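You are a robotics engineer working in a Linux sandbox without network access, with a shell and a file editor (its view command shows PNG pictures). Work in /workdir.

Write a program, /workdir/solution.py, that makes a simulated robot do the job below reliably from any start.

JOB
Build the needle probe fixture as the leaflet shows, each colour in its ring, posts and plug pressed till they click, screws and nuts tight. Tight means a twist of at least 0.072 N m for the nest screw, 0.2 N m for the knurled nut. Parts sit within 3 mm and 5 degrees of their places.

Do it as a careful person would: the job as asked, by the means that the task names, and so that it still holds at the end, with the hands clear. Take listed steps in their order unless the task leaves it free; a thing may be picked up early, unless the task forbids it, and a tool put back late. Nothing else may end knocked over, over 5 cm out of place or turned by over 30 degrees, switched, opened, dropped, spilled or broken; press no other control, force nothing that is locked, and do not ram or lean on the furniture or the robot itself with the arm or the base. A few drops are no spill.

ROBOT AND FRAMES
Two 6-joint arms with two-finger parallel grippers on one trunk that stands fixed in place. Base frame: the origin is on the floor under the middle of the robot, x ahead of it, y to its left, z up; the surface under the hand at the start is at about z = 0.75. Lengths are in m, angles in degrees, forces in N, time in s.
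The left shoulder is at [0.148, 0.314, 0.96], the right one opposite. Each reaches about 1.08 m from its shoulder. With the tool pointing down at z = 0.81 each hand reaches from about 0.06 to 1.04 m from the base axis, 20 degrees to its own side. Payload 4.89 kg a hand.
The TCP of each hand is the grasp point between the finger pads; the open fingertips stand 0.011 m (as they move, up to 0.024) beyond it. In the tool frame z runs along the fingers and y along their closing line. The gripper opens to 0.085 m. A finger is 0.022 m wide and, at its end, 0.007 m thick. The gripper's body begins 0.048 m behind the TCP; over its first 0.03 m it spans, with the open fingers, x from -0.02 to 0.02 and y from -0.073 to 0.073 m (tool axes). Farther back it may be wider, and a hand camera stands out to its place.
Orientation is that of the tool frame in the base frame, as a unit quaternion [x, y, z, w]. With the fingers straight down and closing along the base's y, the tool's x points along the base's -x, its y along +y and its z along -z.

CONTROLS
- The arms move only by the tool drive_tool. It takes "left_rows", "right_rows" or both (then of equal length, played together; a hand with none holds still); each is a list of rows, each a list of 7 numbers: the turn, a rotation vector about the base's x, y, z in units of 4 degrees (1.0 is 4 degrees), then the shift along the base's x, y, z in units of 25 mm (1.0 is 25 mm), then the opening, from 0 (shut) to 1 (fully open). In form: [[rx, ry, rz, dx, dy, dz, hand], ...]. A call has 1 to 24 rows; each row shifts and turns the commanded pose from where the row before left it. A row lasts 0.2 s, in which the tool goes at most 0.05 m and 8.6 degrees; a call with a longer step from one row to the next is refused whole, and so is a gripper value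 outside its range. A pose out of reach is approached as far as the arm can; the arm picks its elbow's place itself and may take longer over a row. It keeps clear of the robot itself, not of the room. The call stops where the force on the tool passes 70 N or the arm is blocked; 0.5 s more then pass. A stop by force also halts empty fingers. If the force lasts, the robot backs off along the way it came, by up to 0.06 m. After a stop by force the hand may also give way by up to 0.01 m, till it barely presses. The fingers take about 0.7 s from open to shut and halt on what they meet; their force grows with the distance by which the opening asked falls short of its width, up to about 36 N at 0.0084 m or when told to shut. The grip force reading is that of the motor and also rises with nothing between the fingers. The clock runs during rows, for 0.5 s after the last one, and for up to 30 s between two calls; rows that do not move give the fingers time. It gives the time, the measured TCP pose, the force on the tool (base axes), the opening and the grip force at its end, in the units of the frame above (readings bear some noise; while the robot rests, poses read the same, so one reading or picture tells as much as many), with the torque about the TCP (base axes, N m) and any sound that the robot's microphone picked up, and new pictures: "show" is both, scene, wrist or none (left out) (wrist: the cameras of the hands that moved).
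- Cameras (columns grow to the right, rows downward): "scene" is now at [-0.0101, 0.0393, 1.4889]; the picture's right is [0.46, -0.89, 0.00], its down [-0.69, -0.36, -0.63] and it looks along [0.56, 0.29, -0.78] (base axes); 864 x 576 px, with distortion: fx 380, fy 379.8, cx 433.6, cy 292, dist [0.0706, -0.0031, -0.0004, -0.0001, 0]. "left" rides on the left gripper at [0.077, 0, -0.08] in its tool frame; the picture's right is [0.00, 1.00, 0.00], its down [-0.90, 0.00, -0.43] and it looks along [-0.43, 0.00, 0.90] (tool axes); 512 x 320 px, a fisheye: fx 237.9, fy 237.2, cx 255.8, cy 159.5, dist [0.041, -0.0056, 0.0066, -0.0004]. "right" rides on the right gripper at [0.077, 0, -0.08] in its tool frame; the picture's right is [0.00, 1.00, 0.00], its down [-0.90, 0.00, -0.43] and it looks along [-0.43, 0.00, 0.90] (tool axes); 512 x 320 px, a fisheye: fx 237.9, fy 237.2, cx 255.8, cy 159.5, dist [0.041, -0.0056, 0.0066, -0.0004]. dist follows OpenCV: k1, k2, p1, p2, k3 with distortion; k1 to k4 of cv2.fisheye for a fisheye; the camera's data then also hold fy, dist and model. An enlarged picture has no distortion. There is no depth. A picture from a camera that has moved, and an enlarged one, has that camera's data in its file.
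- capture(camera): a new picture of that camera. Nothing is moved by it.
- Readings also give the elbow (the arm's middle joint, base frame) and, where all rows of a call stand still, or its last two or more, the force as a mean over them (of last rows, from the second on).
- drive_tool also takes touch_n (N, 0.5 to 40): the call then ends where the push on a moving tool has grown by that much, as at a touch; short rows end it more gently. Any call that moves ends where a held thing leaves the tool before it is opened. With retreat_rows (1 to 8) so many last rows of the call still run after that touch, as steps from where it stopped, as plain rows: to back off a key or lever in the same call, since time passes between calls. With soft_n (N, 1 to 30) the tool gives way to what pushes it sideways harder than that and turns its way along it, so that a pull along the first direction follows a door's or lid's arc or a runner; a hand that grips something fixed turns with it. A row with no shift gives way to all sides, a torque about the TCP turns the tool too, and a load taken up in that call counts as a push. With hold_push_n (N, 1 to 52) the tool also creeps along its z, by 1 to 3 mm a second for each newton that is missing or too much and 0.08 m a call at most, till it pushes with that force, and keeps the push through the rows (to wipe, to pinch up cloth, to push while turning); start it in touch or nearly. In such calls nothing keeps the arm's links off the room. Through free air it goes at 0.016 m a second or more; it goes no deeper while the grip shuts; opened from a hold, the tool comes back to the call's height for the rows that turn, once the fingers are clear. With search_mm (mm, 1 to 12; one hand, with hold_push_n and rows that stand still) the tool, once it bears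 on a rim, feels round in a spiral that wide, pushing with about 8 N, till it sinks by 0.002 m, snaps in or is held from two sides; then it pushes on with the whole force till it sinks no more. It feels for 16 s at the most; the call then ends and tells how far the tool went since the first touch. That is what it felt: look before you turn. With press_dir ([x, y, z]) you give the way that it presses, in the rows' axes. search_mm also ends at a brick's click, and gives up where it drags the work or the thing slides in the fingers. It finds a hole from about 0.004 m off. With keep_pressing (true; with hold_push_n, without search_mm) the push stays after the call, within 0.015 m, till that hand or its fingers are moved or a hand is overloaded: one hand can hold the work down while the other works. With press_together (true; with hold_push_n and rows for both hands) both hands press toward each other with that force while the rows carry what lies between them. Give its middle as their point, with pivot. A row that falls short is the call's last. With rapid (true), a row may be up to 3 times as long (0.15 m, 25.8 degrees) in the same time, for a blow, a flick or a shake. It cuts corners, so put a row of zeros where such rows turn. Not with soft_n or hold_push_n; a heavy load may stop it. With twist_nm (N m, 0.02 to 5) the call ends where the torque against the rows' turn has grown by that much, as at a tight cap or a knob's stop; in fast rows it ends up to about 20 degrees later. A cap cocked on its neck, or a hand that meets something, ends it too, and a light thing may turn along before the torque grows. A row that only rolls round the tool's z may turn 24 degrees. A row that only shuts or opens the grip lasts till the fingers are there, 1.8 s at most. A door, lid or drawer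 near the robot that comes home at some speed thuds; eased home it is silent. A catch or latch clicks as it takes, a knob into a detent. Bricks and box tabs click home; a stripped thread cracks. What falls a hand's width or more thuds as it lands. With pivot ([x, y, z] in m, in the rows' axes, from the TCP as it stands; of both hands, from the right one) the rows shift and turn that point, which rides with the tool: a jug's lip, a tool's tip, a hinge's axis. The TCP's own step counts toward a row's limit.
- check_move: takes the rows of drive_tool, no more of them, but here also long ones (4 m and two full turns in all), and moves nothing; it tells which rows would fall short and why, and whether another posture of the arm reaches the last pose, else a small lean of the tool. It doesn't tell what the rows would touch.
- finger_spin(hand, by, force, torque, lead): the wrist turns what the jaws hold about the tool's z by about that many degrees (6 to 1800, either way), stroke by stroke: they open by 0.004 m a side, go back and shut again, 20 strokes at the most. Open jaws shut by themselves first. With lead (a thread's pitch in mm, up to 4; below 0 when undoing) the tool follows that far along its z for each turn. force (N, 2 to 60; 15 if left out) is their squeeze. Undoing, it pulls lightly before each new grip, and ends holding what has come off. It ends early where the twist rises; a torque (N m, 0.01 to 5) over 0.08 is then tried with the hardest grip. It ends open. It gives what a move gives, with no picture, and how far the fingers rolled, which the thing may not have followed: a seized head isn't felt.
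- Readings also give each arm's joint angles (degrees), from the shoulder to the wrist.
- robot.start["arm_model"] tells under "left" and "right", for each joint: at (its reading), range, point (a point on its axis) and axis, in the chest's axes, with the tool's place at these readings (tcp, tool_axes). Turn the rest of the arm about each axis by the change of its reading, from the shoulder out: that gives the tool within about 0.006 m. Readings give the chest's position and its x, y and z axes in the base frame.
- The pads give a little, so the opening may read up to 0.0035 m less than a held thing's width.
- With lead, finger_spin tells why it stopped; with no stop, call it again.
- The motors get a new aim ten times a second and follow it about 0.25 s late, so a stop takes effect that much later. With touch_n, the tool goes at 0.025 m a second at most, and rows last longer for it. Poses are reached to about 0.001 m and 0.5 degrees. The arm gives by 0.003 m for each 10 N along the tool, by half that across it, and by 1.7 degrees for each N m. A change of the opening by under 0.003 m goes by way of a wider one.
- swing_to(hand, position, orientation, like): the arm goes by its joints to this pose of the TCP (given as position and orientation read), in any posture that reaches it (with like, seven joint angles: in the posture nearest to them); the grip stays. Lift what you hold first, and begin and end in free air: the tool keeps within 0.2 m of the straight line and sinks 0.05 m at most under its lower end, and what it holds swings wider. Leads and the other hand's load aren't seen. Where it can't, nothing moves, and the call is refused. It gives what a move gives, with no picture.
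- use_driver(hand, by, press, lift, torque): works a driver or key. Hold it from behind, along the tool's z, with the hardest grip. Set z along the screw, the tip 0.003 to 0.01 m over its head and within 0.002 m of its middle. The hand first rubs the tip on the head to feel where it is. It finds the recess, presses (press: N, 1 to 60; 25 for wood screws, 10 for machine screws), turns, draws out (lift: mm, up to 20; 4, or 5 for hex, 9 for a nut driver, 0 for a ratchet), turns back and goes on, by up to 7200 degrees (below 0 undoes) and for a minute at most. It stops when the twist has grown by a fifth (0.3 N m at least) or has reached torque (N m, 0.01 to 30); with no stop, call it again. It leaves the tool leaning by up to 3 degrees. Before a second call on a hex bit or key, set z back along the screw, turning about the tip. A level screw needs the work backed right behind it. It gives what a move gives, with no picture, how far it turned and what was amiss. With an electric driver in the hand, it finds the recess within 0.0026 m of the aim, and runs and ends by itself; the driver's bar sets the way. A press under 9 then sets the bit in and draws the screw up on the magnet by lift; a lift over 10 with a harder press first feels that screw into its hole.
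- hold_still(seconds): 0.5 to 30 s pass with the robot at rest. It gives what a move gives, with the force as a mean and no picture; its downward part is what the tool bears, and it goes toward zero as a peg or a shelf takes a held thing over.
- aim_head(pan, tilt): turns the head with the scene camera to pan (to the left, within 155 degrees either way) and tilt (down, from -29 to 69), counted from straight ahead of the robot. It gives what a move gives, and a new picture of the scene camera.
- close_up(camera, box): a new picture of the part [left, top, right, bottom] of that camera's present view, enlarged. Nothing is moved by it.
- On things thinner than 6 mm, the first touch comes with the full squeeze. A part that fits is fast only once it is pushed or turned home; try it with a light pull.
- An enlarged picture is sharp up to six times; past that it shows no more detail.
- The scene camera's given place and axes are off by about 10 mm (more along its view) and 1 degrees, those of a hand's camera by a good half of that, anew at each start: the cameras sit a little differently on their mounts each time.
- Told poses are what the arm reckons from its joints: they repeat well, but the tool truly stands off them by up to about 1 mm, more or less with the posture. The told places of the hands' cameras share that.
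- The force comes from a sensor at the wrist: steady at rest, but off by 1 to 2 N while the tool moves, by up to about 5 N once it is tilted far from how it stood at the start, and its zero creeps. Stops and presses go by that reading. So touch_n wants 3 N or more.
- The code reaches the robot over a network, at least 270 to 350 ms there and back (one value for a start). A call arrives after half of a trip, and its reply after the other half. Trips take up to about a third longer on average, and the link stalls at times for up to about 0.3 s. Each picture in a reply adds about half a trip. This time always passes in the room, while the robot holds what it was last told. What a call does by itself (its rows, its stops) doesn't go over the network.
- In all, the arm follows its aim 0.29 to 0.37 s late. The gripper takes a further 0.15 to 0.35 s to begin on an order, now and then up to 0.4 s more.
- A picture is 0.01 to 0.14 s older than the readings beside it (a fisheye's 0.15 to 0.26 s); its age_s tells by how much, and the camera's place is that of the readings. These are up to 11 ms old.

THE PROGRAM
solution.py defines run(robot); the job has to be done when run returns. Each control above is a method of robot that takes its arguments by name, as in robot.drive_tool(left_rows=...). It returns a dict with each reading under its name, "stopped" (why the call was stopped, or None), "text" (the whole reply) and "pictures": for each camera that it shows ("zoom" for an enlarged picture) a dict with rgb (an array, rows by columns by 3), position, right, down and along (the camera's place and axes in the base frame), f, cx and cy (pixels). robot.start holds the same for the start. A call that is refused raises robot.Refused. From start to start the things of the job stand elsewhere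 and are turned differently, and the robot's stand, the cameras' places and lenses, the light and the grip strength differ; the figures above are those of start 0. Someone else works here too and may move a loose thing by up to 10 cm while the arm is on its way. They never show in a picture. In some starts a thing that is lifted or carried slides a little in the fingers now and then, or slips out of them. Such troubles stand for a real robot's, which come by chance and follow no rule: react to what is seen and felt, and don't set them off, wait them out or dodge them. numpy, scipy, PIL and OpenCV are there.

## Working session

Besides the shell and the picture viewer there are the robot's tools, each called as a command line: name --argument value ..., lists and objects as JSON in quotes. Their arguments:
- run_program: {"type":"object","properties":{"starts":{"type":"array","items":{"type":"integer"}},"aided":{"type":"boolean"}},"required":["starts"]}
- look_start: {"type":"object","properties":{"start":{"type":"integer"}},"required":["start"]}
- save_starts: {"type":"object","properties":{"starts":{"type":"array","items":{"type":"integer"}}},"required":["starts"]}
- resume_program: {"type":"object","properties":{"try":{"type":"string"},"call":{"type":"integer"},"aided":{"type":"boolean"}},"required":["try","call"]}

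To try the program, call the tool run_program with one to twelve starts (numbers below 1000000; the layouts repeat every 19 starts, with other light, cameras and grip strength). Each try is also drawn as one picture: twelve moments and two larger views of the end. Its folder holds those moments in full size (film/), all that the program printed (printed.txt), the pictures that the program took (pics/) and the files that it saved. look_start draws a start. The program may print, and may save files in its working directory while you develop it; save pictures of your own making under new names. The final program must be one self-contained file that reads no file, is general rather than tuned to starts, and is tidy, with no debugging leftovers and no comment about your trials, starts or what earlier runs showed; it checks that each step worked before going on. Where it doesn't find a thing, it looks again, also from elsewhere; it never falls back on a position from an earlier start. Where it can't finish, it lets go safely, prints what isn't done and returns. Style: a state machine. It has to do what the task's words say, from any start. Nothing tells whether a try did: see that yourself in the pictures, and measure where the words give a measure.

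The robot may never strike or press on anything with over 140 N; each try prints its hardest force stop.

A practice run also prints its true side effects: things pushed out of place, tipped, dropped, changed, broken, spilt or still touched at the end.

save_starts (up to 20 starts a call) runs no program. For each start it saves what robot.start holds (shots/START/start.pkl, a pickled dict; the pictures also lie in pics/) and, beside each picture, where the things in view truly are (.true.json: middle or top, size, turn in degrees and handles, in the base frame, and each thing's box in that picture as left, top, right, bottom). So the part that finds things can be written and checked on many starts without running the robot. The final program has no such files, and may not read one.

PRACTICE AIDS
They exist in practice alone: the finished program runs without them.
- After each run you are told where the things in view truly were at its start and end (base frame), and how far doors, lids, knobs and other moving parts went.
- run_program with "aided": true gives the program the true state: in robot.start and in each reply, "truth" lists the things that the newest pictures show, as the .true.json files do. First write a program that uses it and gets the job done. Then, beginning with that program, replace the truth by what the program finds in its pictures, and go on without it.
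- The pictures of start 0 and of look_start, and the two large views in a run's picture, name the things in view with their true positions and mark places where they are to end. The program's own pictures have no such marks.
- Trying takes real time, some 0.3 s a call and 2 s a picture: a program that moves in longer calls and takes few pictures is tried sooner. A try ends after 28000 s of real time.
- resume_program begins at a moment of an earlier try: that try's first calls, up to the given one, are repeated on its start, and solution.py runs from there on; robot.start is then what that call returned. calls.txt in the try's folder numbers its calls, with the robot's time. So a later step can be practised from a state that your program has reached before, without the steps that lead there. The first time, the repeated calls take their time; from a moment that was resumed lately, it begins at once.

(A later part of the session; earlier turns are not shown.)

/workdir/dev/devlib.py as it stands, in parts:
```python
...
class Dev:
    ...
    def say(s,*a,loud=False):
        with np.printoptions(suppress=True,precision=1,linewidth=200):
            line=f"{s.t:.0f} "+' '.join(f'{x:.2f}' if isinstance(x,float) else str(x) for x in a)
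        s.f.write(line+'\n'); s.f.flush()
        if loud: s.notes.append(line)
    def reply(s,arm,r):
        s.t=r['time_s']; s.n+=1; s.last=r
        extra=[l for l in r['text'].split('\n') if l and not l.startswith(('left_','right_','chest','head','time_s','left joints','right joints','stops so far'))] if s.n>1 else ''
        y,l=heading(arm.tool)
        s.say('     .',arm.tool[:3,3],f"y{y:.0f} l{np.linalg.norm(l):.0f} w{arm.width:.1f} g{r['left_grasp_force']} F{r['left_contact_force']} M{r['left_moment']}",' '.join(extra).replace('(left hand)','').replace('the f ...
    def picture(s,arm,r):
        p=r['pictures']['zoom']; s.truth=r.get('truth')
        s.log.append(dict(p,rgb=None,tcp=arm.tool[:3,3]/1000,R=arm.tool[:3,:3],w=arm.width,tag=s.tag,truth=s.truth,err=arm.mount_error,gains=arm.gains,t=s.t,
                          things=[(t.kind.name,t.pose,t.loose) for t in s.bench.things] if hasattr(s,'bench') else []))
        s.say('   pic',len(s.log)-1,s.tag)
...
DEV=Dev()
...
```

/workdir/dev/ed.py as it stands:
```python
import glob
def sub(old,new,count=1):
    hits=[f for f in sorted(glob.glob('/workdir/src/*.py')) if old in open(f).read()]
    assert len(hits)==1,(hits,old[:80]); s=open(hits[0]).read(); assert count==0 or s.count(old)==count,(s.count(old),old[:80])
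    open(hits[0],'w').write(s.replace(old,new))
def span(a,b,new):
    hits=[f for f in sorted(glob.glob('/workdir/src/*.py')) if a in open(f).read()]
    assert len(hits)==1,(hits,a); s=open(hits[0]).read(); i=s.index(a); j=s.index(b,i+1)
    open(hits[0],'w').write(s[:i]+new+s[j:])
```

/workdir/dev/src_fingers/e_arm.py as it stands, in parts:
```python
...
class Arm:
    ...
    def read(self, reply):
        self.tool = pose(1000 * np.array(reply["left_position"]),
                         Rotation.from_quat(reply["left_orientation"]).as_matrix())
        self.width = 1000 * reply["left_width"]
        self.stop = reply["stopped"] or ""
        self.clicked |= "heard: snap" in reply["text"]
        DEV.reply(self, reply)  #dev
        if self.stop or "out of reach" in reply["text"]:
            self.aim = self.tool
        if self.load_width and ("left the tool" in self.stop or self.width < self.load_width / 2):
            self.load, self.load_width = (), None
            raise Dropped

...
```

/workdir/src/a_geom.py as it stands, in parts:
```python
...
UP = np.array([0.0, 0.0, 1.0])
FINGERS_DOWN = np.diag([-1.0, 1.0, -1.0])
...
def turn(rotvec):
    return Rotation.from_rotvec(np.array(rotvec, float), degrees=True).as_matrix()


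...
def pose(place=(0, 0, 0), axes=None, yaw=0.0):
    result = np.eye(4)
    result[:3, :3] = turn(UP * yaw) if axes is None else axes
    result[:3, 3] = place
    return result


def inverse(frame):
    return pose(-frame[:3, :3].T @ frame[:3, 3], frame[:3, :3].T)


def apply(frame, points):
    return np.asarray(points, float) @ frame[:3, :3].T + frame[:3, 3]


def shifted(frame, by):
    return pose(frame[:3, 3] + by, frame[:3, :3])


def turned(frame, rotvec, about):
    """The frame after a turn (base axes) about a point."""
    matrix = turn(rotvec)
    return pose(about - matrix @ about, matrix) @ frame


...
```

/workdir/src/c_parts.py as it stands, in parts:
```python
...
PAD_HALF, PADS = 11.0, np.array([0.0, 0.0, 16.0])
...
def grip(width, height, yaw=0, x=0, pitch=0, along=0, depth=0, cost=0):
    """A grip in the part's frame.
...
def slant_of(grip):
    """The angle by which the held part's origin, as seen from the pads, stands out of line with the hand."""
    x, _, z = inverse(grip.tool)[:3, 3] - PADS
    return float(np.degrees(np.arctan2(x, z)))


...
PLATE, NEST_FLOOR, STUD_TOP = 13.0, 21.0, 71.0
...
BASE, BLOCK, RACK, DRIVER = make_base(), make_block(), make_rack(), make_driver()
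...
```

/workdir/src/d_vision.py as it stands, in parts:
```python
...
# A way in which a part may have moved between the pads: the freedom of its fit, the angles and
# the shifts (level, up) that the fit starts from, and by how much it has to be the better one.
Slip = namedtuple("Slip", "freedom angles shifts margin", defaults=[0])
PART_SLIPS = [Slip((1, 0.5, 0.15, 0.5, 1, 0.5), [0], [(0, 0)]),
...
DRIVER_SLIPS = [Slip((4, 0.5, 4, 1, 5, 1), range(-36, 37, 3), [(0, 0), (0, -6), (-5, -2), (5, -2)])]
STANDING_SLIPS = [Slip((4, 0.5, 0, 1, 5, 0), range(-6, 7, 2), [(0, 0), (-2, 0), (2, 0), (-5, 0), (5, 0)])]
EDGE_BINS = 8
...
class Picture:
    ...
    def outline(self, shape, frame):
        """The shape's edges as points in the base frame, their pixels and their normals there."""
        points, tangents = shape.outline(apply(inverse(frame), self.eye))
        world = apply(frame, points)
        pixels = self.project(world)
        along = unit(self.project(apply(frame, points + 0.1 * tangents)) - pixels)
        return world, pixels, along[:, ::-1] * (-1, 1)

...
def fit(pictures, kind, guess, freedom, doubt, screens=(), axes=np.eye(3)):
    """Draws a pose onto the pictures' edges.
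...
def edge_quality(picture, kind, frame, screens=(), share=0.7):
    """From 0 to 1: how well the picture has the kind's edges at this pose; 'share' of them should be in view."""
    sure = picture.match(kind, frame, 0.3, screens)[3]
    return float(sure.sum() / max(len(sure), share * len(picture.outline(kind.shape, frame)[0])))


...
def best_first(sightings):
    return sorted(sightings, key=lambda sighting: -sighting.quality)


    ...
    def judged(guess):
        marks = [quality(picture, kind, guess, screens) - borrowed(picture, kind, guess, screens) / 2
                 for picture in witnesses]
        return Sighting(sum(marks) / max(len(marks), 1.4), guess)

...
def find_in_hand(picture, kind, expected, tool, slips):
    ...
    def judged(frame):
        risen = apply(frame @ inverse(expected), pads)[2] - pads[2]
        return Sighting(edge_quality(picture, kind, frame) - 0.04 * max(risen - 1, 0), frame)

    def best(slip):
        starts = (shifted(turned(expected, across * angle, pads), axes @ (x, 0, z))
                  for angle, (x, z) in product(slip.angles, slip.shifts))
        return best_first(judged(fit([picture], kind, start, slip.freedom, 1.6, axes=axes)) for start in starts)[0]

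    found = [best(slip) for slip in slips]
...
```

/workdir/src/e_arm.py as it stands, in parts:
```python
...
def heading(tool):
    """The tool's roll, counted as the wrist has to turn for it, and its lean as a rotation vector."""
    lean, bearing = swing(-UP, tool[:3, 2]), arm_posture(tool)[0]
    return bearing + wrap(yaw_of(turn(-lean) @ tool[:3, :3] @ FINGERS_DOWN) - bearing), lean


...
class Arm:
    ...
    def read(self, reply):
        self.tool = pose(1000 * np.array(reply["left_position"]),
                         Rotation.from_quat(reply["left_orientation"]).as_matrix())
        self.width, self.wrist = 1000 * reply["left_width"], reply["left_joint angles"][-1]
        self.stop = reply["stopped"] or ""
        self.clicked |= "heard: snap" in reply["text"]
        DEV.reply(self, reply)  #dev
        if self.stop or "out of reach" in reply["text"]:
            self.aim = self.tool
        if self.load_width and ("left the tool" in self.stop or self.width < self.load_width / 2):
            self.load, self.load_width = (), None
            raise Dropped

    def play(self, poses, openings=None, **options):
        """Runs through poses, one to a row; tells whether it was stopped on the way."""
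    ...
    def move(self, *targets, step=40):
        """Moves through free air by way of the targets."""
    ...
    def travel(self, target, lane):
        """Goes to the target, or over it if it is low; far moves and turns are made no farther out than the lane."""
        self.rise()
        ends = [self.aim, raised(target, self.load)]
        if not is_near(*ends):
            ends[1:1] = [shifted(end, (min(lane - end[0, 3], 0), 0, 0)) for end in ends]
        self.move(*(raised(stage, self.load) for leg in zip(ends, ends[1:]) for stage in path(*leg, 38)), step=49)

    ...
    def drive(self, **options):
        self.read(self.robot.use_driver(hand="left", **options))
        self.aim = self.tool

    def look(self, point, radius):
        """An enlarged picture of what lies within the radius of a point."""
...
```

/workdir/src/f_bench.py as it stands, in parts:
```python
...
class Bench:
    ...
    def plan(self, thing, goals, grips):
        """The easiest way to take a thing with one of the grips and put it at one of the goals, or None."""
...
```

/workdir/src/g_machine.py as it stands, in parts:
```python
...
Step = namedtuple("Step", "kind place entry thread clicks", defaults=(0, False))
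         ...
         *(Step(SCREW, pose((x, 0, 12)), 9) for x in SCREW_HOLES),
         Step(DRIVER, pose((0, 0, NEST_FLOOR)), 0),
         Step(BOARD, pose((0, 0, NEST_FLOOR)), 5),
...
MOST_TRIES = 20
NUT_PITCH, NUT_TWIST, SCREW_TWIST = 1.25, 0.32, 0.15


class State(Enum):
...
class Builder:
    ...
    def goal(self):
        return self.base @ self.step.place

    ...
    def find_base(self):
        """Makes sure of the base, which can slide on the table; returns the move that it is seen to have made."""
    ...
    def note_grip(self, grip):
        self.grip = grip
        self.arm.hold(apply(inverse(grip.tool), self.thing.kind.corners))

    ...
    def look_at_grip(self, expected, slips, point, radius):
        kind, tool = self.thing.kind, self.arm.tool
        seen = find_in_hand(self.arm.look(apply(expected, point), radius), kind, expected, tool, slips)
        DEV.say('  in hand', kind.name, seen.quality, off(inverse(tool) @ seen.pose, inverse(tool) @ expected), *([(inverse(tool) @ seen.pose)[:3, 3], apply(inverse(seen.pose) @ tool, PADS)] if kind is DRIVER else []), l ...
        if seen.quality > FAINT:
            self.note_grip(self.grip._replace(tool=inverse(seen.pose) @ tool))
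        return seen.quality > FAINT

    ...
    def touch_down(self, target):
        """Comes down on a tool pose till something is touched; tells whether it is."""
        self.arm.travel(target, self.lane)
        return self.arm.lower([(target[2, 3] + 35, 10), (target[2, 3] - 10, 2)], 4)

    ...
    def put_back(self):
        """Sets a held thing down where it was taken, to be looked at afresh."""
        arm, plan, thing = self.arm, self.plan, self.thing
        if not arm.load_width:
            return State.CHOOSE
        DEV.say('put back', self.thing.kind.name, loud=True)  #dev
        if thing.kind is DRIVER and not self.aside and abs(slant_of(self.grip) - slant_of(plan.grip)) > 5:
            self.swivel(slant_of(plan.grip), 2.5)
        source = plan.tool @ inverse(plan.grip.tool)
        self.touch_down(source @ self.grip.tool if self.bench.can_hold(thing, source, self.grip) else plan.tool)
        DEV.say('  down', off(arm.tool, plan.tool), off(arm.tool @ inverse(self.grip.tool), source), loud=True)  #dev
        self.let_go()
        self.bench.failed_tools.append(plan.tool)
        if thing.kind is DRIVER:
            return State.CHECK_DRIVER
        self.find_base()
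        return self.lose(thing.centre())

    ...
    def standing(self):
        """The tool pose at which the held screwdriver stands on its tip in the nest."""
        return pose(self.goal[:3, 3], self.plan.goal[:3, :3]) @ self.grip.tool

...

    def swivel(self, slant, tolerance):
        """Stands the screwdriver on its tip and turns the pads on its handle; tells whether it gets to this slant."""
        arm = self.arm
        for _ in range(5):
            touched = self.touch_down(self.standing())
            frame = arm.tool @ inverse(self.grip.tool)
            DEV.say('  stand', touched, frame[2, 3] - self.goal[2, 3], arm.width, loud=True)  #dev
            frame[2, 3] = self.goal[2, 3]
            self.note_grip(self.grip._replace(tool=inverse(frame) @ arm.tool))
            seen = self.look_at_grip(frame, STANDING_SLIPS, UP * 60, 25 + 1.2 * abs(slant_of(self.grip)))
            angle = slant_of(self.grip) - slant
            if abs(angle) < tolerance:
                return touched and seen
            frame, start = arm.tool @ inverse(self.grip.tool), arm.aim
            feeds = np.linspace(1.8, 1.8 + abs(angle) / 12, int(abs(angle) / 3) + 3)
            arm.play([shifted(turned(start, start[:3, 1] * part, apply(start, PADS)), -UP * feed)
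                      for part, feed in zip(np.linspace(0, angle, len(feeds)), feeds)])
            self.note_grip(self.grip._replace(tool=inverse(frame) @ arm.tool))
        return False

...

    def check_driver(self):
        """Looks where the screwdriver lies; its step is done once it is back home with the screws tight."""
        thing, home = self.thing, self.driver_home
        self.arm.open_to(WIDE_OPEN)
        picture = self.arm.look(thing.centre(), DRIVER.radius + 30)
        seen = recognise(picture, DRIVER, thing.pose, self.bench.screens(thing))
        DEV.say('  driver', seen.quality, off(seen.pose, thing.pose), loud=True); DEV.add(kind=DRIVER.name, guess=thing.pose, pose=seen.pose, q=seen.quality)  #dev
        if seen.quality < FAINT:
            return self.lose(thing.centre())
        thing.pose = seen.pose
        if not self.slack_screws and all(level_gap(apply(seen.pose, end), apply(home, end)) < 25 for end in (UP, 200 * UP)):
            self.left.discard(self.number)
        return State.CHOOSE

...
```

```bash
cd /workdir/dev; cat > e1.py <<'EOF'
from ed import *
sub('''Step(DRIVER, pose((0, 0, NEST_FLOOR)), 0),''','''Step(DRIVER, pose((0, 0, NEST_FLOOR + 1.7)), 0),''')
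sub('''            self.swivel(slant_of(plan.grip), 2.5)''','''            self.swivel(slant_of(plan.grip))''')
span('''    def swivel(self, slant, tolerance):''','''    def check_driver(self):''','''    def swivel(self, slant):
        """Stands the screwdriver on its tip and turns the pads on its handle; tells whether it gets to this slant."""
        arm = self.arm
        for tolerance in (1, 1, 1.2, 1.6, 2.5):
            touched = self.touch_down(self.standing())
            frame = arm.tool @ inverse(self.grip.tool)
            DEV.say('  stand', touched, frame[2, 3] - self.goal[2, 3], arm.width, loud=True)  #dev
            frame[2, 3] = self.goal[2, 3]
            self.note_grip(self.grip._replace(tool=inverse(frame) @ arm.tool))
            seen = self.look_at_grip(frame, STANDING_SLIPS, UP * 60, 25 + 1.2 * abs(slant_of(self.grip)))
            angle = slant_of(self.grip) - slant
            if abs(angle) < tolerance + abs(slant) / 30:
                return touched and seen
            frame, start = arm.tool @ inverse(self.grip.tool), arm.aim
            feeds = np.linspace(3.2, 3.2 + abs(angle) / 15, int(abs(angle) / 3) + 3)
            angles = np.linspace(0, angle + np.copysign(PAD_SPRING, angle), len(feeds))
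            arm.play([shifted(turned(start, start[:3, 1] * part, apply(start, PADS)), -UP * feed)
                      for part, feed in zip(angles, feeds)])
            DEV.say('  swivelled', angle, DEV.last['left_contact_force'], loud=True)  #dev
            self.note_grip(self.grip._replace(tool=inverse(frame) @ arm.tool))
        return False

    def drive_screw(self):
        """Turns a screw till the twist stops the screwdriver twice, with its tip as low as in a seated head."""
        arm = self.arm
        if not self.swivel(0):
            return State.PUT_BACK
        self.find_base()
        seat, tip = apply(self.goal, (self.slack_screws[0], 0, 0)), inverse(self.grip.tool)[:3, 3]
        over = pose(seat + UP * 12, turn(UP * heading(arm.tool)[0]) @ FINGERS_DOWN) @ pose(-tip)
        arm.travel(over, self.lane)
        firm = 0
        for _ in range(7):
            arm.move(over, step=10)
            arm.drive(by=2400, press=10, lift=4, torque=SCREW_TWIST)
            height = apply(arm.tool, tip)[2] - seat[2]
            DEV.say('  drive', arm.stop, DEV.last.get('turned'), apply(arm.tool, tip) - seat, *heading(arm.tool), arm.width, loud=True)  #dev
            firm = firm + 1 if "twist" in arm.stop and height < 2.5 else 0
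            amiss = arm.stop and not firm
            arm.move(shifted(arm.aim, UP * (14 - height)), step=5)
            DEV.tag = 'driven'; arm.look(seat, 25); DEV.say([(t['centre'], t['yaw']) for t in DEV.truth or () if 'screw' in t['name']], loud=True)  #dev
            if firm == 2 or amiss:
                break
        if firm == 2:
            self.slack_screws.pop(0)
        else:
            self.tries[self.number] += 3
        return State.DRIVE_SCREW if self.slack_screws and self.tries[self.number] < MOST_TRIES else State.PUT_BACK

''')
sub('''NUT_PITCH, NUT_TWIST, SCREW_TWIST = 1.25, 0.32, 0.15
''','''NUT_PITCH, NUT_TWIST, SCREW_TWIST = 1.25, 0.32, 0.15
PAD_SPRING = 0.6  # degrees by which a swivelled handle springs back
''')
sub('''        self.width, self.wrist = 1000 * reply["left_width"], reply["left_joint angles"][-1]
''','''        self.width = 1000 * reply["left_width"]
''')
sub('''share * len(picture.outline(kind.shape, frame)[0])))''','''share * len(picture.outline(kind.shape, frame)[0]), 1))''')
sub('''# the shifts (level, up) that the fit starts from, and by how much it has to be the better one.
Slip = namedtuple("Slip", "freedom angles shifts margin", defaults=[0])''','''# the shifts (level, up) that the fit starts from, by how much it has to be the better one, and
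# whether the part stands on its foot.
Slip = namedtuple("Slip", "freedom angles shifts margin stands", defaults=(0, False))''')
sub('''STANDING_SLIPS = [Slip((4, 0.5, 0, 1, 5, 0), range(-6, 7, 2), [(0, 0), (-2, 0), (2, 0), (-5, 0), (5, 0)])]''',
'''STANDING_SLIPS = [Slip((4, 0.5, 0, 1, 5, 0), range(-12, 13, 2), [(x, 0) for x in (0, -2, 2, -5, 5)], stands=True)]''')
sub('''    def best(slip):
        starts = (shifted(turned(expected, across * angle, pads), axes @ (x, 0, z))
                  for angle, (x, z) in product(slip.angles, slip.shifts))
        return best_first(judged(fit([picture], kind, start, slip.freedom, 1.6, axes=axes)) for start in starts)[0]
''','''    def grounded(frame, slip):
        return frame @ pose(UP * (expected[2, 3] - frame[2, 3]) / frame[2, 2]) if slip.stands else frame

    def best(slip):
        starts = (grounded(shifted(turned(expected, across * angle, pads), axes @ (x, 0, z)), slip)
                  for angle, (x, z) in product(slip.angles, slip.shifts))
        frames = (grounded(fit([picture], kind, start, slip.freedom, 1.6, axes=axes), slip) for start in starts)
        return best_first(map(judged, frames))[0]
''')
EOF
python3 e1.py; grep -n "wrist" devlib.py; cat ../src/f_bench.py
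```

```text
# ---------------------------------------------------------------- the bench

Plan = namedtuple("Plan", "cost grip tool opening goal")
GRID = np.stack(np.meshgrid(np.arange(300, 1200, CELL), np.arange(-260, 1040, CELL), [0.0], indexing="ij"), -1)[:, :, 0]
WITHIN_REACH = np.linalg.norm(GRID[..., :2] - SHOULDER[:2], axis=-1) < 1080
UNSEEN, BARE, COVERED, CLUTTER = range(4)
FAINT, PLAIN = 0.28, 0.4
RELEASE_GAP = 5.0
SPARE_OPENINGS = ((3.5, 6), (7, 2), (14, 0))  # how much wider than a part the fingers come down, at what cost
WALL_SLOPE = (0.45, 0, 1)
HANDY = np.array([480.0, 380.0, TABLE])


def cells_of(points):
    index = np.rint((np.asarray(points)[..., :2] - GRID[0, 0, :2]) / CELL)
    return tuple(np.moveaxis(np.clip(index, 0, np.array(GRID.shape[:2]) - 1).astype(int), -1, 0))


def morph(mask, operation, across):
    return cv2.morphologyEx(mask.astype(np.uint8), operation, np.ones((int(across / CELL) | 1,) * 2)) > 0


class Thing:
    def __init__(self, kind, frame):
        self.kind, self.pose, self.loose = kind, frame, bool(kind.grips)

    def centre(self):
        return self.kind.centre(self.pose)

    def surface(self):
        return apply(self.pose, self.kind.surface)

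    def distance(self, points):
        return self.kind.shape.distance(apply(inverse(self.pose), points))


class Bench:
    """What is known to be where, and how the hand can get at it."""

    def __init__(self):
        self.table = TABLE
        self.things = []
        self.ground = np.full(GRID.shape[:2], UNSEEN)
        self.walls, self.walled_off = np.zeros((0, 3)), ~WITHIN_REACH
        self.failed_tools, self.missed_places = [], []
        self.trails, self.dead_ends = defaultdict(list), []

    def loose(self, kind):
        return [thing for thing in self.things if thing.kind is kind and thing.loose]

    def others(self, *but):
        return [thing for thing in self.things if thing not in but]

    def screens(self, *but):
        return [(thing.kind.shape, thing.pose) for thing in self.others(*but)]

    def forget(self, thing, place):
        """Takes a thing off the list, leaving a trail to the place where it may be."""
        self.things = self.others(thing)
        self.trails[thing.kind].append(place)

    def settled(self, kind, frame):
        """The pose, raised out of the table if it is in it."""
        return shifted(frame, UP * max(self.table - apply(frame, kind.surface)[:, 2].min(), 0))

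    def heights(self, *but):
        """For each cell of the table, the top of what is known to be there."""
        tops = np.full(GRID.shape[:2], self.table)
        for thing in self.others(*but):
            points = thing.surface()
            np.maximum.at(tops, cells_of(points), points[:, 2])
        return cv2.morphologyEx(tops, cv2.MORPH_CLOSE, np.ones((3, 3)))

    def note_ground(self, pictures):
        """Marks where the table is bare, and where it holds something that is no part of the kit.

        What was once seen bare stays so, as the hand's shadow can look like clutter.
        """
        cells = GRID + UP * self.table
        for picture in pictures:
            seen = picture.shows(cells, grow=2)
            self.ground[seen & (picture.colour_at("wood", cells) > 0.5)] = BARE
            odd = seen & (self.ground != BARE)
            self.ground[odd & (self.ground == UNSEEN)] = COVERED
            odd[odd] = picture.shows(cells[odd], self.screens(), grow=4)
            self.ground[odd] = CLUTTER

    def note_walls(self):
        """Takes whatever is large and stands behind bare table, as the leaflet does, for a wall that leans back."""
        bare = self.ground == BARE
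        labels = cv2.connectedComponents(morph(bare, cv2.MORPH_CLOSE, 12).astype(np.uint8))[1]
        bare &= labels == np.bincount(labels[bare], minlength=1).argmax()
        labels = cv2.connectedComponents(morph(~bare, cv2.MORPH_OPEN, 130).astype(np.uint8))[1]
        outer = np.isin(labels, np.r_[labels[-1], labels[:, 0], labels[:, -1]]) & (labels > 0)
        large = morph(outer, cv2.MORPH_DILATE, 20) & ~bare
        foot = large & ~morph(large, cv2.MORPH_ERODE, 12) & np.maximum.accumulate(bare, axis=0)
        self.walls = (GRID[foot][::2, None] + UP * self.table + np.outer(np.arange(0, 330, 8), WALL_SLOPE)).reshape(-1, 3)
        self.walled_off = self.walled_off | large

    def empty_slots(self):
        """Poses in the probe block at which no probe is known to be."""
        slots = [block.pose @ slot for block in self.things if block.kind is BLOCK for slot in BLOCK_SLOTS]
        return [slot for slot in slots
                if all(thing.distance(apply(slot, [UP * 43]))[0] > 0 for thing in self.things)]

    def is_free(self, kind, frame):
        """Whether a thing could be there, as nothing else is."""
        points = apply(frame, kind.surface[::3])
        overlaps = ((thing.distance(points) < (2 if thing.kind is kind else -1.5)).mean() for thing in self.things)
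        return (points[:, 2].min() > self.table - 6 and self.walled_off[cells_of(points)].mean() < 0.5
                and all(overlap < 0.15 for overlap in overlaps))

    def credit(self, kind, sighting):
        """A sighting's quality, less if it would hover or be sunk in something, or where the hand has missed."""
        points = apply(sighting.pose, kind.surface)
        gap = min(points[:, 2].min() - self.table, *(thing.distance(points).min() for thing in self.things))
        misses = sum(level_gap(place, kind.centre(sighting.pose)) < 10 for place in self.missed_places)
        return sighting.quality - (0 if kind.flat else 0.12 * ramp(abs(gap), 1.5, 3.5)) - 0.05 * misses

    def rank(self, kind, sighting):
        """A sighting's credit, and more with bare table round it."""
        ring = kind.centre(sighting.pose) + (kind.radius + 4) * compass(16)
        return self.credit(kind, sighting) + 0.2 * (self.ground[cells_of(ring)] == BARE).mean()

    def places(self, kind, fallen):
        """Points on which a thing could stand: on the table, and if it has fallen also on other things."""
        tops = self.heights()
        on_table = kind.flat | (cv2.erode(tops, np.ones((3, 3))) < self.table + 1)
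        tops = cv2.dilate(tops, np.ones((3, 3)))
        return np.vstack([GRID[on_table & ~self.walled_off] + UP * self.table,
                          (GRID + tops[..., None] * UP)[fallen & (tops > self.table + 1)]])

    def candidates(self, pictures, kind, fallen):
        """Sightings of a kind where nothing is known to be, likeliest first."""
        places, screens = self.places(kind, fallen), self.screens()
        found = [sighting for picture in pictures for sighting in detect(picture, kind, places, screens, fallen)
                 if sighting.quality > FAINT]
        if fallen:
            found = [confirm(pictures, kind, sighting.pose, screens) for sighting in found]
        found = [sighting for sighting in found if self.is_free(kind, sighting.pose)]
        found.sort(key=lambda sighting: -self.rank(kind, sighting))
        DEV.say('  cand', kind.name, [(round(float(s.quality), 2), *kind.centre(s.pose).round().astype(int).tolist(), round(tilt_of(s.pose))) for s in found[:8]])  #dev
        return found

    def specks(self, pictures):
        """The places at which the pictures show something small that isn't known, plainest first."""
        places, screens, total, count = GRID + (self.heights()[..., None] + 4) * UP, self.screens(), 0, 0.5
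        for picture in pictures:
            seen = picture.shows(places, screens) & picture.shows(places, grow=5) & ~self.walled_off
            total, count = total + seen * picture.specks(screens)[picture.cells(picture.project(places))], count + seen
        marks, ring = total / np.maximum(count, 2), np.pad(np.zeros((9, 9), np.uint8), 1, constant_values=1)
        marks -= np.maximum(cv2.dilate(marks, ring), 0) / 2
        return places.reshape(-1, 3)[np.argsort(-marks.ravel())[:min(200, (marks > 0.05).sum())]]

    def leads(self, pictures, kind):
        """A few places that are worth a closer look for a lost part."""
        if kind is SCREW:
            places = self.specks(pictures)
        else:
            places = [kind.centre(sighting.pose) for sighting in self.candidates(pictures, kind, fallen=True)]
        leads = []
        for place in places:
            if all(level_gap(place, other) > 20 for other in leads + self.dead_ends):
                leads.append(place)
        return leads[:4]

    def discover(self, pictures, kind, count=1, fallen=False):
        """Adds up to so many further things of a kind that the pictures show."""
        for sighting in self.candidates(pictures, kind, fallen):
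            plain = self.credit(kind, sighting) > (0.5 if kind.flat else 0.36 if fallen else PLAIN)
            if count and plain and self.is_free(kind, sighting.pose):
                self.things.append(Thing(kind, self.settled(kind, sighting.pose)))
                self.things[-1].quality = sighting.quality  #dev
                count -= 1

    def discover_probes(self, pictures):
        """Adds the probes that the pictures show in their block."""
        for slot in self.empty_slots():
            found = []
            for picture, kind in product(pictures, PROBES.values()):
                if picture.colour_at(kind.shape.colours[0], apply(slot, kind.shape.spots)).mean() > 0.3:
                    frame = fit([picture], kind, slot, STANDING, 2, self.screens())
                    found.append((quality(picture, kind, frame, self.screens()), Thing(kind, frame)))
            best, thing = max(found, key=lambda option: option[0], default=(0, None))
            if best > FAINT:
                thing.quality = best  #dev
                self.things.append(thing)

    def lying_on(self, thing):
        """A loose thing that lies on this one, if any."""
        tops = self.heights(*self.others(thing))
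        for other in self.others(thing):
            points = other.surface()
            over = tops[cells_of(points)] > self.table
            if other.loose and over.sum() > 20 and points[over, 2].min() > thing.pose[2, 3] + 3:
                return other
        return None

    def propped_up(self):
        """The largest loose flat thing that isn't flat on the table, and so may hide another."""
        propped = [thing for thing in self.things
                   if thing.loose and thing.kind.flat and thing.pose[2, 3] > self.table + 3]
        return max(propped, key=lambda thing: thing.kind.radius, default=None)

    def revise(self, pictures):
        """Forgets the loose things that the pictures should show and don't, and finds the probes anew."""
        for thing in [thing for thing in self.things if thing.loose or thing.kind in (BLOCK, RACK)]:
            screens, spots = self.screens(thing), apply(thing.pose, thing.kind.shape.spots)
            witnesses = [picture for picture in pictures if picture.shows(spots, screens).mean() > 0.7
                         and picture.shows(apply(thing.pose, thing.kind.corners), grow=4).mean() > 0.8]
            if witnesses and all(recognise(picture, thing.kind, thing.pose, screens).quality < FAINT
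                                 for picture in witnesses):
                DEV.say('  gone', thing.kind.name, loud=True)  #dev
                self.forget(thing, thing.centre())
        for kind in (BLOCK, RACK):
            if all(thing.kind is not kind for thing in self.things):
                self.discover(pictures, kind)
        self.discover_probes(pictures)

    def resting_places(self, thing):
        """Lists of poses at which to set a thing down: upright first, and then on its side."""
        kind = thing.kind
        if kind in PROBES.values():
            yield self.empty_slots()
        elif kind not in (SCREW, DRIVER):
            yield self.spare_places(thing, kind.attitudes(np.eye(3), 45))
        if not kind.flat:
            yield self.spare_places(thing, kind.crosswise(kind.rests[0]))

    def resting_place(self, thing, grip):
        """Where to set down a thing that is held with this grip, or None."""
        for goals in self.resting_places(thing):
            frames = [frame for goal in goals for frame in thing.kind.alike(goal)]
            frame = self.best_hold(frames, grip, grip.width + RELEASE_GAP, self.solids(thing))[1]
            if frame is not None:
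                return frame
        return None

    def spare_places(self, thing, attitudes):
        """For each attitude, a pose on the bare table with as much room round it as can be had."""
        taken = (self.ground != BARE) | (self.heights() > self.table)
        room = CELL * cv2.distanceTransform((~morph(taken, cv2.MORPH_OPEN, 8)).astype(np.uint8), cv2.DIST_L2, 5)
        places = GRID[::4, ::4].reshape(-1, 3) + UP * self.table
        poses = []
        for attitude in attitudes:
            outline = apply(attitude, thing.kind.surface[::len(thing.kind.surface) // 100 + 1])
            least = room[cells_of(places[:, None] + outline)].min(1)
            best = np.argmax(np.minimum(least, 70) - np.linalg.norm(places - (thing.centre() + HANDY) / 2, axis=1) / 10)
            if least[best] > 12:
                poses.append(shifted(attitude, places[best]))
        return poses

    def crowding(self, tool, width, opening, solids):
        """How tight it is round the hand in this pose; infinite if it would touch something."""
        hand = hand_shape(opening)
        tool = tool @ pose((0, 0, max(fingertip(width) - fingertip(opening), 0)))

        def clearance(points, reach):
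            near = points[np.abs(points[:, :2] - tool[:2, 3]).max(1) < reach]
            return hand.distance(apply(inverse(tool), near)).min(initial=99)

        reach = 110 + 3 * (180 - tilt_of(tool))
        gap = min(clearance(solids, reach), clearance(self.walls, reach) - 2)
        if gap < 0.3 or apply(tool, hand_corners(round(opening)))[:, 2].min() < self.table + 0.6:
            return np.inf
        clutter = GRID[self.ground == CLUTTER] + UP * self.table
        failures = sum(np.linalg.norm(failed[:3, 3] - tool[:3, 3]) < 12
                       and np.linalg.norm(rotvec_of(failed[:3, :3] @ tool[:3, :3].T)) < 40
                       for failed in self.failed_tools)
        return (12 / (1 + min(gap, 11)) - 1 + 8 * failures
                + 7 * ramp(clearance(clutter + UP * 14, reach), 6, -1)
                + 3 * ramp(clearance(clutter + UP * 35, reach), 6, -1))

    def best_hold(self, frames, grip, opening, solids):
        """The cost and the pose of the easiest of a part's poses to hold it in with this grip."""
        best = (np.inf, None)
        for cost, frame in sorted(((strain(frame @ grip.tool), frame) for frame in frames), key=lambda x: x[0]):
            if cost >= best[0] - 0.5:
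                break
            cost += self.crowding(frame @ grip.tool, grip.width, opening, solids)
            best = min(best, (cost, frame), key=lambda option: option[0])
        return best

    def can_hold(self, thing, frame, grip):
        return self.best_hold([frame], grip, grip.width + RELEASE_GAP, self.solids(thing))[1] is not None

    def solids(self, *but):
        return np.vstack([thing.surface() for thing in self.others(*but)])

    def resting_plan(self, thing):
        """A way to set a thing down where it is easier to take, or None."""
        plans = (self.plan(thing, goals, thing.kind.grips) for goals in self.resting_places(thing))
        return next(filter(None, plans), None)

    def turning_plan(self, thing):
        """A way to stand an upturned flat thing on one end, leaning to the side on which it will be upright; or None."""
        kind = thing.kind
        goals = [turned(place, -side * 76 * place[:3, 1], apply(place, (side * kind.corners[0, 0], 0, 0)))
                 for place in self.spare_places(thing, kind.attitudes(np.eye(3), 30)) for side in (1, -1)]
        return self.plan(thing, goals, turning_grips(kind))

    def rescue_plan(self, thing):
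        """A way to bring a thing into the open anyhow, and to tip it over if it stands on its head; or None."""
        kind, frame = thing.kind, thing.kind.alike(thing.pose)[0]
        grips = makeshift_grips(kind, frame)
        corners = np.array([apply(frame @ grip.tool, hand_corners(round(grip.width + 3))) for grip in grips])
        free = corners[..., 2].min(1) > self.table + 0.6
        for other in self.others(thing):
            free[free] = (other.distance(corners[free].reshape(-1, 3)) > 0.3).reshape(-1, corners.shape[1]).all(1)
        grips = sorted(list(compress(grips, free))[:600], key=lambda grip: grip.cost)
        DEV.say('  makeshift', free.sum())  #dev
        attitudes = kind.crosswise(frame[:3, :3] if kind.flat or tilt_of(frame) < 150 else turn(TOPPLING))
        return self.plan(thing, [shifted(goal, UP * 6) for goal in self.spare_places(thing, attitudes)], grips)

    def plan(self, thing, goals, grips):
        """The easiest way to take a thing with one of the grips and put it at one of the goals, or None."""
        sources, solids = thing.kind.alike(thing.pose), self.solids(thing)
        goals = [frame for goal in goals for frame in thing.kind.alike(goal)]
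        best = Plan(np.inf, *[None] * 4)
        for grip in grips:
            if grip.cost >= best.cost - 1:
                break
            putting, goal = self.best_hold(goals, grip, grip.width + RELEASE_GAP, solids)
            taking = 0
            for spare, extra in SPARE_OPENINGS:
                if grip.cost + putting + taking >= best.cost:
                    break
                taking, source = self.best_hold(sources, grip, grip.width + spare, solids)
                cost = grip.cost + putting + taking + extra
                if cost < best.cost:
                    best = Plan(cost, grip, source @ grip.tool, grip.width + spare, goal)
        return best if best.grip else None
```

```bash
cd /workdir; cat src/c_parts.py
```

```text
# ---------------------------------------------------------------- the gripper

PAD_HALF, PADS = 11.0, np.array([0.0, 0.0, 16.0])
UPENDED = (126, 135, -135, -144)
Grip = namedtuple("Grip", "tool width cost makeshift", defaults=[False])


def fingertip(opening):
    """How far the fingertips stand beyond the TCP."""
    return np.sqrt(57.15 ** 2 - (opening / 2 - 5.8) ** 2) - 32.85


def finger_shape(opening):
    tip, half = fingertip(opening), opening / 2
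    shape = Shape(4)
    for side in (-1, 1):
        shape.box(0, side * (half + 3.75), 2 * PAD_HALF, 7.5, tip - 38, tip, "")
        shape.box(0, side * (half + 13), 17, 12, tip - 40, tip - 9, "")
        shape.box(0, side * (half + 18), 39, 34, tip - 62, tip - 37, "")
    return shape.box(0, 0, 40, 146, -75, -52, "")


def hand_shape(opening):
    """The fingers with the gripper's body and its camera."""
    shape = finger_shape(opening).box(0, 0, 40, 146, -75, -42, "")
    return shape.box(0, 0, 84, 100, -230, -68, "").box(68, 0, 56, 40, -115, -66, "")


@lru_cache(maxsize=None)
def hand_corners(opening):
    return np.vstack([corners_of(*box) for box in hand_shape(opening).boxes])


def grip(width, height, yaw=0, x=0, pitch=0, along=0, depth=0, cost=0):
    """A grip in the part's frame.

    The part's point (x, 0, height) lies 'along' from the pads' middle line and 'depth'
    from their tips. With a pitch the hand leans to the side of its camera.
    """
    axes = turn(UP * yaw) @ turn((0, -pitch, 0)) @ FINGERS_DOWN
    place = np.array([x, 0, height]) - axes @ (along, 0, fingertip(width) - depth)
    return Grip(pose(place, axes), width, cost + abs(pitch) / 5 + abs(x) / 10)


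def slant_of(grip):
    """The angle by which the held part's origin, as seen from the pads, stands out of line with the hand."""
    x, _, z = inverse(grip.tool)[:3, 3] - PADS
    return float(np.degrees(np.arctan2(x, z)))


def upright_grips(width, heights, yaws=(0,), places=(0,), pitches=(0, 12, -12, 24, -24, 36, -36)):
    """Grips from above whose lowest pad corner is at one of the heights, best at the first."""
    return [grip(width, height + PAD_HALF * abs(np.sin(np.radians(pitch))) / 2, yaw, x, pitch,
                 np.sign(pitch) * PAD_HALF / 2, cost=2 * heights.index(height))
            for height, yaw, x, pitch in product(heights, yaws, places, pitches)]


def corner_grips(width, height, sunk, yaws=(0,), pitches=(36, 45, -45, -54, 90, -90)):
    """Slanted grips that can turn a part onto or off its side; at the height, a pad's corner is 'sunk' past its axis."""
    grips = []
    for yaw, pitch in product(yaws, pitches):
        sin, cos = np.sin(np.radians(pitch)), np.cos(np.radians(pitch))
        along = -np.sign(round(sin * cos, 3)) * (PAD_HALF - sunk * abs(cos))
        grips.append(grip(width, height, yaw, 0, pitch, along, sunk * abs(sin), cost=4))
    return grips


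def turning_grips(kind):
    """Slanted grips at either end of a flat part that lies upside down."""
    half_length, half_width, thickness = kind.shape.boxes[0][1]
    return [grip(2 * half_width, thickness / 2, yaw, (10 - half_length) * side * (-1 if yaw else 1), side * pitch,
                 -side * 7.4, 2.6) for yaw, side, pitch in product((0, 180), (1, -1), (120, 127, 134))]


def makeshift_grips(kind, frame):
    """A scatter of grips with the fingertips, across a part or end to end, to lift it out of an awkward place."""
    yaw, length = yaw_of(frame[:, 2:] if is_lying(frame) else frame), kind.corners[:, 2].max()
    grips = []
    for quarter, sample in enumerate(np.random.default_rng(0).uniform(-1, 1, (20000, 6))):
        skew, pitch, side = sample[:3] ** 3 * (14 if quarter % 2 else 32, 50, 22)
        along, depth, height = 9 * sample[3], 3 - 1.5 * sample[4] ** 2, length / 2 + (length / 2 - 1) * sample[5]
        axes = frame[:3, :3].T @ turn(UP * (yaw + 90 * quarter + skew)) @ turn((side, -pitch, 0)) @ FINGERS_DOWN
        x, y, z = ((kind.surface - UP * height) @ axes).T
        between = np.append(y[(np.abs(x + along) < PAD_HALF + 1) & (z < depth + 1)], 0)
        width = np.ptp(between)
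        if 4 < width < 70:
            place = UP * height + axes @ (-along, between.min() + width / 2, depth - fingertip(width))
            cost = (abs(skew) + abs(pitch) + 2 * abs(side) + abs(height - kind.anchor[2])) / 8
            grips.append(Grip(pose(place, axes), width, cost + (along / 5) ** 2 + 2 * (3 - depth), True))
    return grips


# ---------------------------------------------------------------- the kit

class Kind:
    """A sort of part: its shape, the turn after which it looks the same, and how to hold it.

    'rests' are the turns from upright in which it can come to rest after a fall. A flat kind may
    also lie aslant on something else.
    """

    def __init__(self, name, shape, symmetry, grips=(), rests=(), grid=1.2, flat=False):
        self.name, self.shape, self.symmetry, self.grid, self.flat = name, shape, symmetry, grid, flat
        self.grips = sorted(grips, key=lambda option: option.cost)
        self.rests = [turn(rest) for rest in rests]
        self.surface = shape.surface()
        self.corners = corners_of(*shape.bounds())
        self.anchor = shape.spots[np.array(shape.colours) == shape.colours[0]].mean(0)
        self.middle = np.r_[self.corners.mean(0)[:2], self.anchor[2]]
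        self.radius = float(np.linalg.norm(self.surface - self.middle, axis=1).max())

    def centre(self, frame):
        return apply(frame, self.middle)

    def is_upturned(self, frame):
        return self.flat and tilt_of(frame) > 90

    def colours(self, frame):
        """The colour of each of the shape's spots; flat parts are plain underneath."""
        colours = self.shape.colours
        return colours[:1] * len(colours) if self.is_upturned(frame) else colours

    def attitudes(self, axes, step=None):
        """Poses in which it rests this way up on the plane z = 0, with its main colour over the origin."""
        step = step or min(15.0, np.degrees(1.5 * self.grid / self.radius))
        height = -((self.surface - self.anchor) @ axes.T)[:, 2].min()
        span = self.symmetry if abs(axes[2, 2]) > 0.9 else 360
        return [pose(UP * height, yaw=yaw) @ pose(-axes @ self.anchor, axes)
                for yaw in (np.arange(0, span, step) if span != ROUND else [0])]

    def crosswise(self, axes):
        """The attitudes in which it is this way up and points to the left or right, as suits a slanted grip."""
        return self.attitudes(turn(UP * (90 - yaw_of(axes if self.flat else axes[:, 2:]))) @ axes, 180)

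    def alike(self, frame):
        """The poses that can't be told from this one."""
        if self.symmetry == ROUND and is_lying(frame):
            frame = frame @ pose(yaw=np.degrees(np.arctan2(frame[2, 1], frame[2, 0])))
            return [frame, frame @ pose(yaw=180)]
        return [frame @ pose(yaw=yaw) for yaw in range(0, 360, self.symmetry)]


ROUND = 15
PLATE, NEST_FLOOR, STUD_TOP = 13.0, 21.0, 71.0
STUDS, SCREW_HOLES, DOWELS = (-85, 85), (-56, 56), (-26, 26)
POST_RINGS = {"red": (-62, -52), "black": (-26, -52)}
SOCKET = (50, -52)
PROBE_RINGS = [("black", -39, 16), ("green", -13, 16), ("red", 13, 16), ("yellow", 39, 16),
               ("red", -39, -16), ("yellow", -13, -16), ("green", 13, -16), ("white", 39, -16)]
BLOCK_SLOTS = [pose((x, y, 6)) for x, y in product((-54, -18, 18, 54), (-21, 21))]
ON_FOOT, ON_SIDE, TOPPLING, ON_HEAD = (0, 0, 0), (0, 90, 0), (0, 120, 0), (0, 180, 0)


def make_base(steps=()):
    """The base, partly hidden by the parts of these steps."""
    shape = Shape(4).box(0, -7.5, 207.8, 124.8, 0, PLATE).box(*SOCKET, 29.2, 13.2, PLATE, PLATE + 6.2, "top foot")
    for stud, hole, dowel in zip(STUDS, SCREW_HOLES, DOWELS):
        shape.cylinder(stud, 0, 4, PLATE, STUD_TOP - 1, "side").circle(hole, 0, 3.1, PLATE)
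        shape.cylinder(dowel, 0, 3, PLATE, PLATE + 6, "")
    for colour, (x, y) in POST_RINGS.items():
        shape.circle(x, y, 10.4, PLATE).circle(x, y, 4.6, PLATE).paint_ring(colour, x, y, 7.5, PLATE, 4)
    shape.paint("pale", [(x, y, PLATE) for x, y in product((-95, 10, 95), (-60, 45))])
    for step in steps:
        shape.carry(step.kind.shape, step.place[:3, 3])
    return Kind("base", shape, 360, grid=4, flat=True)


def make_block():
    shape = Shape(4).box(0, 0, 140, 72, 0, 38, "top side foot")
    for slot in BLOCK_SLOTS:
        shape.circle(*slot[:2, 3], 6.25, slot[2, 3] + 53.2)
    shape.paint("black", [(x, y, 38) for x, y in product((-66, -36, 0, 36, 66), (-32, 0, 32))])
    return Kind("probe block", shape, 180, grid=4)


def make_rack():
    shape = Shape(4).box(0, 0, 139.7, 33.3, 0, 11.1, "top side foot")
    for x in (-54, -18, 18, 54):
        shape.circle(x, 0, 3.3, 11.1)
    shape.paint("black", [(x, y, 11.1) for x, y in product((-66, -36, 0, 36, 66), (-11, 11))])
    return Kind("rack", shape, 180, grid=4)


def make_nest():
    shape = Shape(3).box(0, 0, 130, 58, 0, 7.5, "side").rectangle(0, 0, 93.8, 58, 13)
    for side in (-1, 1):
        shape.box(side * 45.9, 0, 2, 58, 7, 13, "").box(0, side * 28, 93.8, 2, 7, 13, "")
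        shape.line((side * 65, -29, 8), (side * 65, 29, 8))
        for y in (-29, 29):
            shape.line((side * 47, y, 8), (side * 65, y, 8))
        shape.circle(side * SCREW_HOLES[1], 0, 2.9, 7.7).circle(side * DOWELS[1], 0, 3.2, 7.5)
    shape.paint("pale", [(x, y, 8) for x, y in product((-58, -35, 0, 35, 58), (-19, 19))])
    grips = upright_grips(58, (2, 5), places=(0, 16, -16, 32, -32), pitches=(0, 20, -20))
    shape.underside([(x, 0, 3) for x in SCREW_HOLES + DOWELS])
    return Kind("nest", shape, 180, grips, [ON_HEAD, ON_FOOT], grid=4, flat=True)


def make_board():
    shape = Shape(2.5).box(0, 0, 86, 50, 0, 1.7).box(0, 0, 19.6, 14.5, 1.7, 15.8, "top side foot")
    shape.box(-37, 0, 9.8, 15.8, 1.7, 8.5, "top side foot")
    for _, x, y in PROBE_RINGS:
        shape.circle(x, y, 2.7, 1.7)
    shape.paint("red", [(x, y, 1.7) for x, y in product((-31, -21, 21, 31), (-15, 15))])
    shape.paint_ring("black", 0, 0, 4, 15.8, 3).paint_ring("pale", -37, 0, 3, 8.5, 4).paint_ring("red", 37, 0, 3, 1.7, 4)
    grips = upright_grips(15, (4.5,), (0, 180)) + upright_grips(20, (4.5,), (90, 270))
    return Kind("board", shape.underside(), 360, grips, [ON_HEAD, ON_FOOT], grid=3, flat=True)


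def make_bridge():
    shape = Shape(4).box(0, 0, 195.7, 55.9, 0, 12, "top side")
    shape.paint("blue", [(x, y, 12) for x, y in product((-88, -62, 62, 88), (-18, 18))])
    for x in STUDS:
        shape.circle(x, 0, 5.3, 12)
    for colour, x, y in PROBE_RINGS:
        shape.circle(x, y, 9.9, 12).circle(x, y, 4.3, 12).paint_ring(colour, x, y, 7.1, 12, 2)
    grips = upright_grips(56, (2, 4, 6), (0, 180), (0, 20, -20, 40, -40), (0, 20, -20))
    shape.underside([(x, 0, 5.3) for x in STUDS] + [(x, y, 3.6) for _, x, y in PROBE_RINGS])
    return Kind("bridge", shape, 360, grips, [ON_HEAD, ON_FOOT], grid=4, flat=True)


def make_screw():
    shape = Shape(0.8).cylinder(0, 0, 4.46, 11.8, 15.05, "top side foot").cylinder(0, 0, 3.64, 15, 16, "top")
    shape.circle(0, 0, 2.86, 16).cylinder(0, 0, 2.52, 1.2, 11.8, "side foot").cylinder(0, 0, 2, 0, 2, "")
    shape.paint_ring("steel", 0, 0, 2, 15.5).paint("steel", [(0, 0, z) for z in (2, 4, 6, 8)])
    grips = [grip(8.8, 11.5, pitch=15, along=6.5), *(grip(8.8, 12, pitch=pitch, along=8) for pitch in (25, 35))]
    grips += corner_grips(8.8, 13.8, 2.9, pitches=(18, 23, 28, 33, 78, -102))
    return Kind("screw", shape, ROUND, grips, [(0, 78, 0), ON_HEAD, ON_FOOT], grid=0.9)


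def make_sleeve():
    shape = Shape(1.5).cylinder(0, 0, 9, 0.4, 29.7, "top side foot").circle(0, 0, 4.55, 29.7).circle(0, 0, 4.55, 0.4)
    shape.paint_ring("white", 0, 0, 7, 30).paint_ring("white", 0, 0, 6, 15).paint_ring("white", 0, 0, 6, 3)
    return Kind("sleeve", shape, ROUND, upright_grips(18, (15, 21)) + corner_grips(18, 21, 7.5), [ON_SIDE, ON_FOOT])


def make_nut():
    shape = Shape(1.5).cylinder(0, 0, 12.55, 4.15, 13.8, "top side foot").circle(0, 0, 5.05, 13.8)
    shape.cylinder(0, 0, 8, 0, 4.15, "side foot").circle(0, 0, 8, 4).circle(0, 0, 5.05, 0)
    shape.paint_ring("brass", 0, 0, 9.5, 13).paint_ring("brass", 0, 0, 10.5, 6)
    grips = upright_grips(24, (3.5, 7)) + corner_grips(24, 11, 9) + corner_grips(24, 19.2, 11, pitches=(-54,))
    grips += corner_grips(24, -5, 11.5, pitches=(126,))
    grips.append(grip(24, 12, pitch=180, cost=8))
    return Kind("nut", shape, ROUND, grips, [ON_SIDE, ON_HEAD, ON_FOOT])


def make_post(colour):
    shape = Shape(1.2).cylinder(0, 0, 7.2, 11.9, 29.6, "side").cylinder(0, 0, 7.45, 7.95, 11.9, "top side foot")
    shape.circle(0, 0, 6.9, 30).circle(0, 0, 2.6, 30).circle(0, 0, 2, 29.9).cylinder(0, 0, 2.95, 0, 8, "side")
    shape.paint_ring(colour, 0, 0, 5.5, 28).paint_ring(colour, 0, 0, 5.5, 10)
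    grips = upright_grips(14.4, (14, 22)) + corner_grips(14.4, 22, 5.7)
    grips += corner_grips(14.4, 10.5, 5.7, pitches=UPENDED)
    return Kind(colour + " post", shape, ROUND, grips, [ON_SIDE, ON_HEAD, ON_FOOT])


def make_plug():
    shape = Shape(1.5).box(0, 0, 31.6, 13.4, 5.8, 23.1, "top side foot").box(0, 0, 23.5, 7.2, 0, 5.8, "side foot")
    shape.paint("orange", corners_of((-13, -4.5, 8), (13, 4.5, 22)))
    grips = upright_grips(32, (10,), (90,)) + upright_grips(14, (10,))
    grips += corner_grips(32, 17, 5.2, (90,)) + corner_grips(14, 17, 8) + corner_grips(32, 6, 5.2, (90,), UPENDED)
    return Kind("plug", shape, 180, grips, [(90, 0, 0), ON_SIDE, ON_HEAD, ON_FOOT])


def make_probe(colour):
    shape = Shape(1.2).cylinder(0, 0, 6.25, 31.4, 52.3, "top side foot").cylinder(0, 0, 5.3, 52, 53.5, "top")
    shape.cylinder(0, 0, 2.45, 53, 54.1, "top").circle(0, 0, 1.45, 54.1)
    shape.cylinder(0, 0, 3, 12, 31.4, "side foot").cylinder(0, 0, 0.65, 0, 12, "side")
    shape.paint_ring(colour, 0, 0, 4.8, 50).paint_ring(colour, 0, 0, 4.8, 35)
    grips = upright_grips(12.5, (41, 46), pitches=(0, 12, 24))
    grips += corner_grips(12.5, 47, 4.7, pitches=(32, 38, 45, -45, -54, 90, -90))
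    return Kind(colour + " probe", shape, ROUND, grips, [ON_SIDE, TOPPLING, (0, 148, 0), ON_HEAD], grid=1.8)


def make_driver():
    shape = Shape(2.5).lathe({0: 0.9, 3: 2.7, 15: 2.9}).cylinder(0, 0, 3, 15, 101, "side foot")
    shape.lathe({101: 7, 103: 11.1, 105: 12.4, 107: 13.2, 109: 13.5, 121: 12, 125.4: 12.7, 133.4: 14.5, 145: 16.25,
                 159: 16.65, 173: 16.75, 193.3: 16.75, 197.3: 15.3, 200.3: 12, 203.3: 4})
    shape.circle(0, 0, 12.7, 125.4).circle(0, 0, 16.75, 186.7)
    shape.paint_ring("green", 0, 0, 7, 113).paint("black", [(0, 0, z) for z in range(135, 178, 8)])
    grips = [grip(33.2, 166, yaw, 0, pitch, 0, depth, cost=abs(yaw) / 10 + (10 - depth) / 2 - pitch / 6)
             for pitch, yaw, depth in product((40, 50, 58, 75, 90, 115), (0, 10, -10, 20, -20), (10, 7, 4))]
    return Kind("screwdriver", shape, ROUND, grips, [(0, 87, 0)], grid=4)


BASE, BLOCK, RACK, DRIVER = make_base(), make_block(), make_rack(), make_driver()
NEST, BOARD, BRIDGE = make_nest(), make_board(), make_bridge()
SCREW, SLEEVE, NUT, PLUG = make_screw(), make_sleeve(), make_nut(), make_plug()
POSTS = {colour: make_post(colour) for colour in POST_RINGS}
PROBES = {colour: make_probe(colour) for colour, _, _ in PROBE_RINGS}
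```

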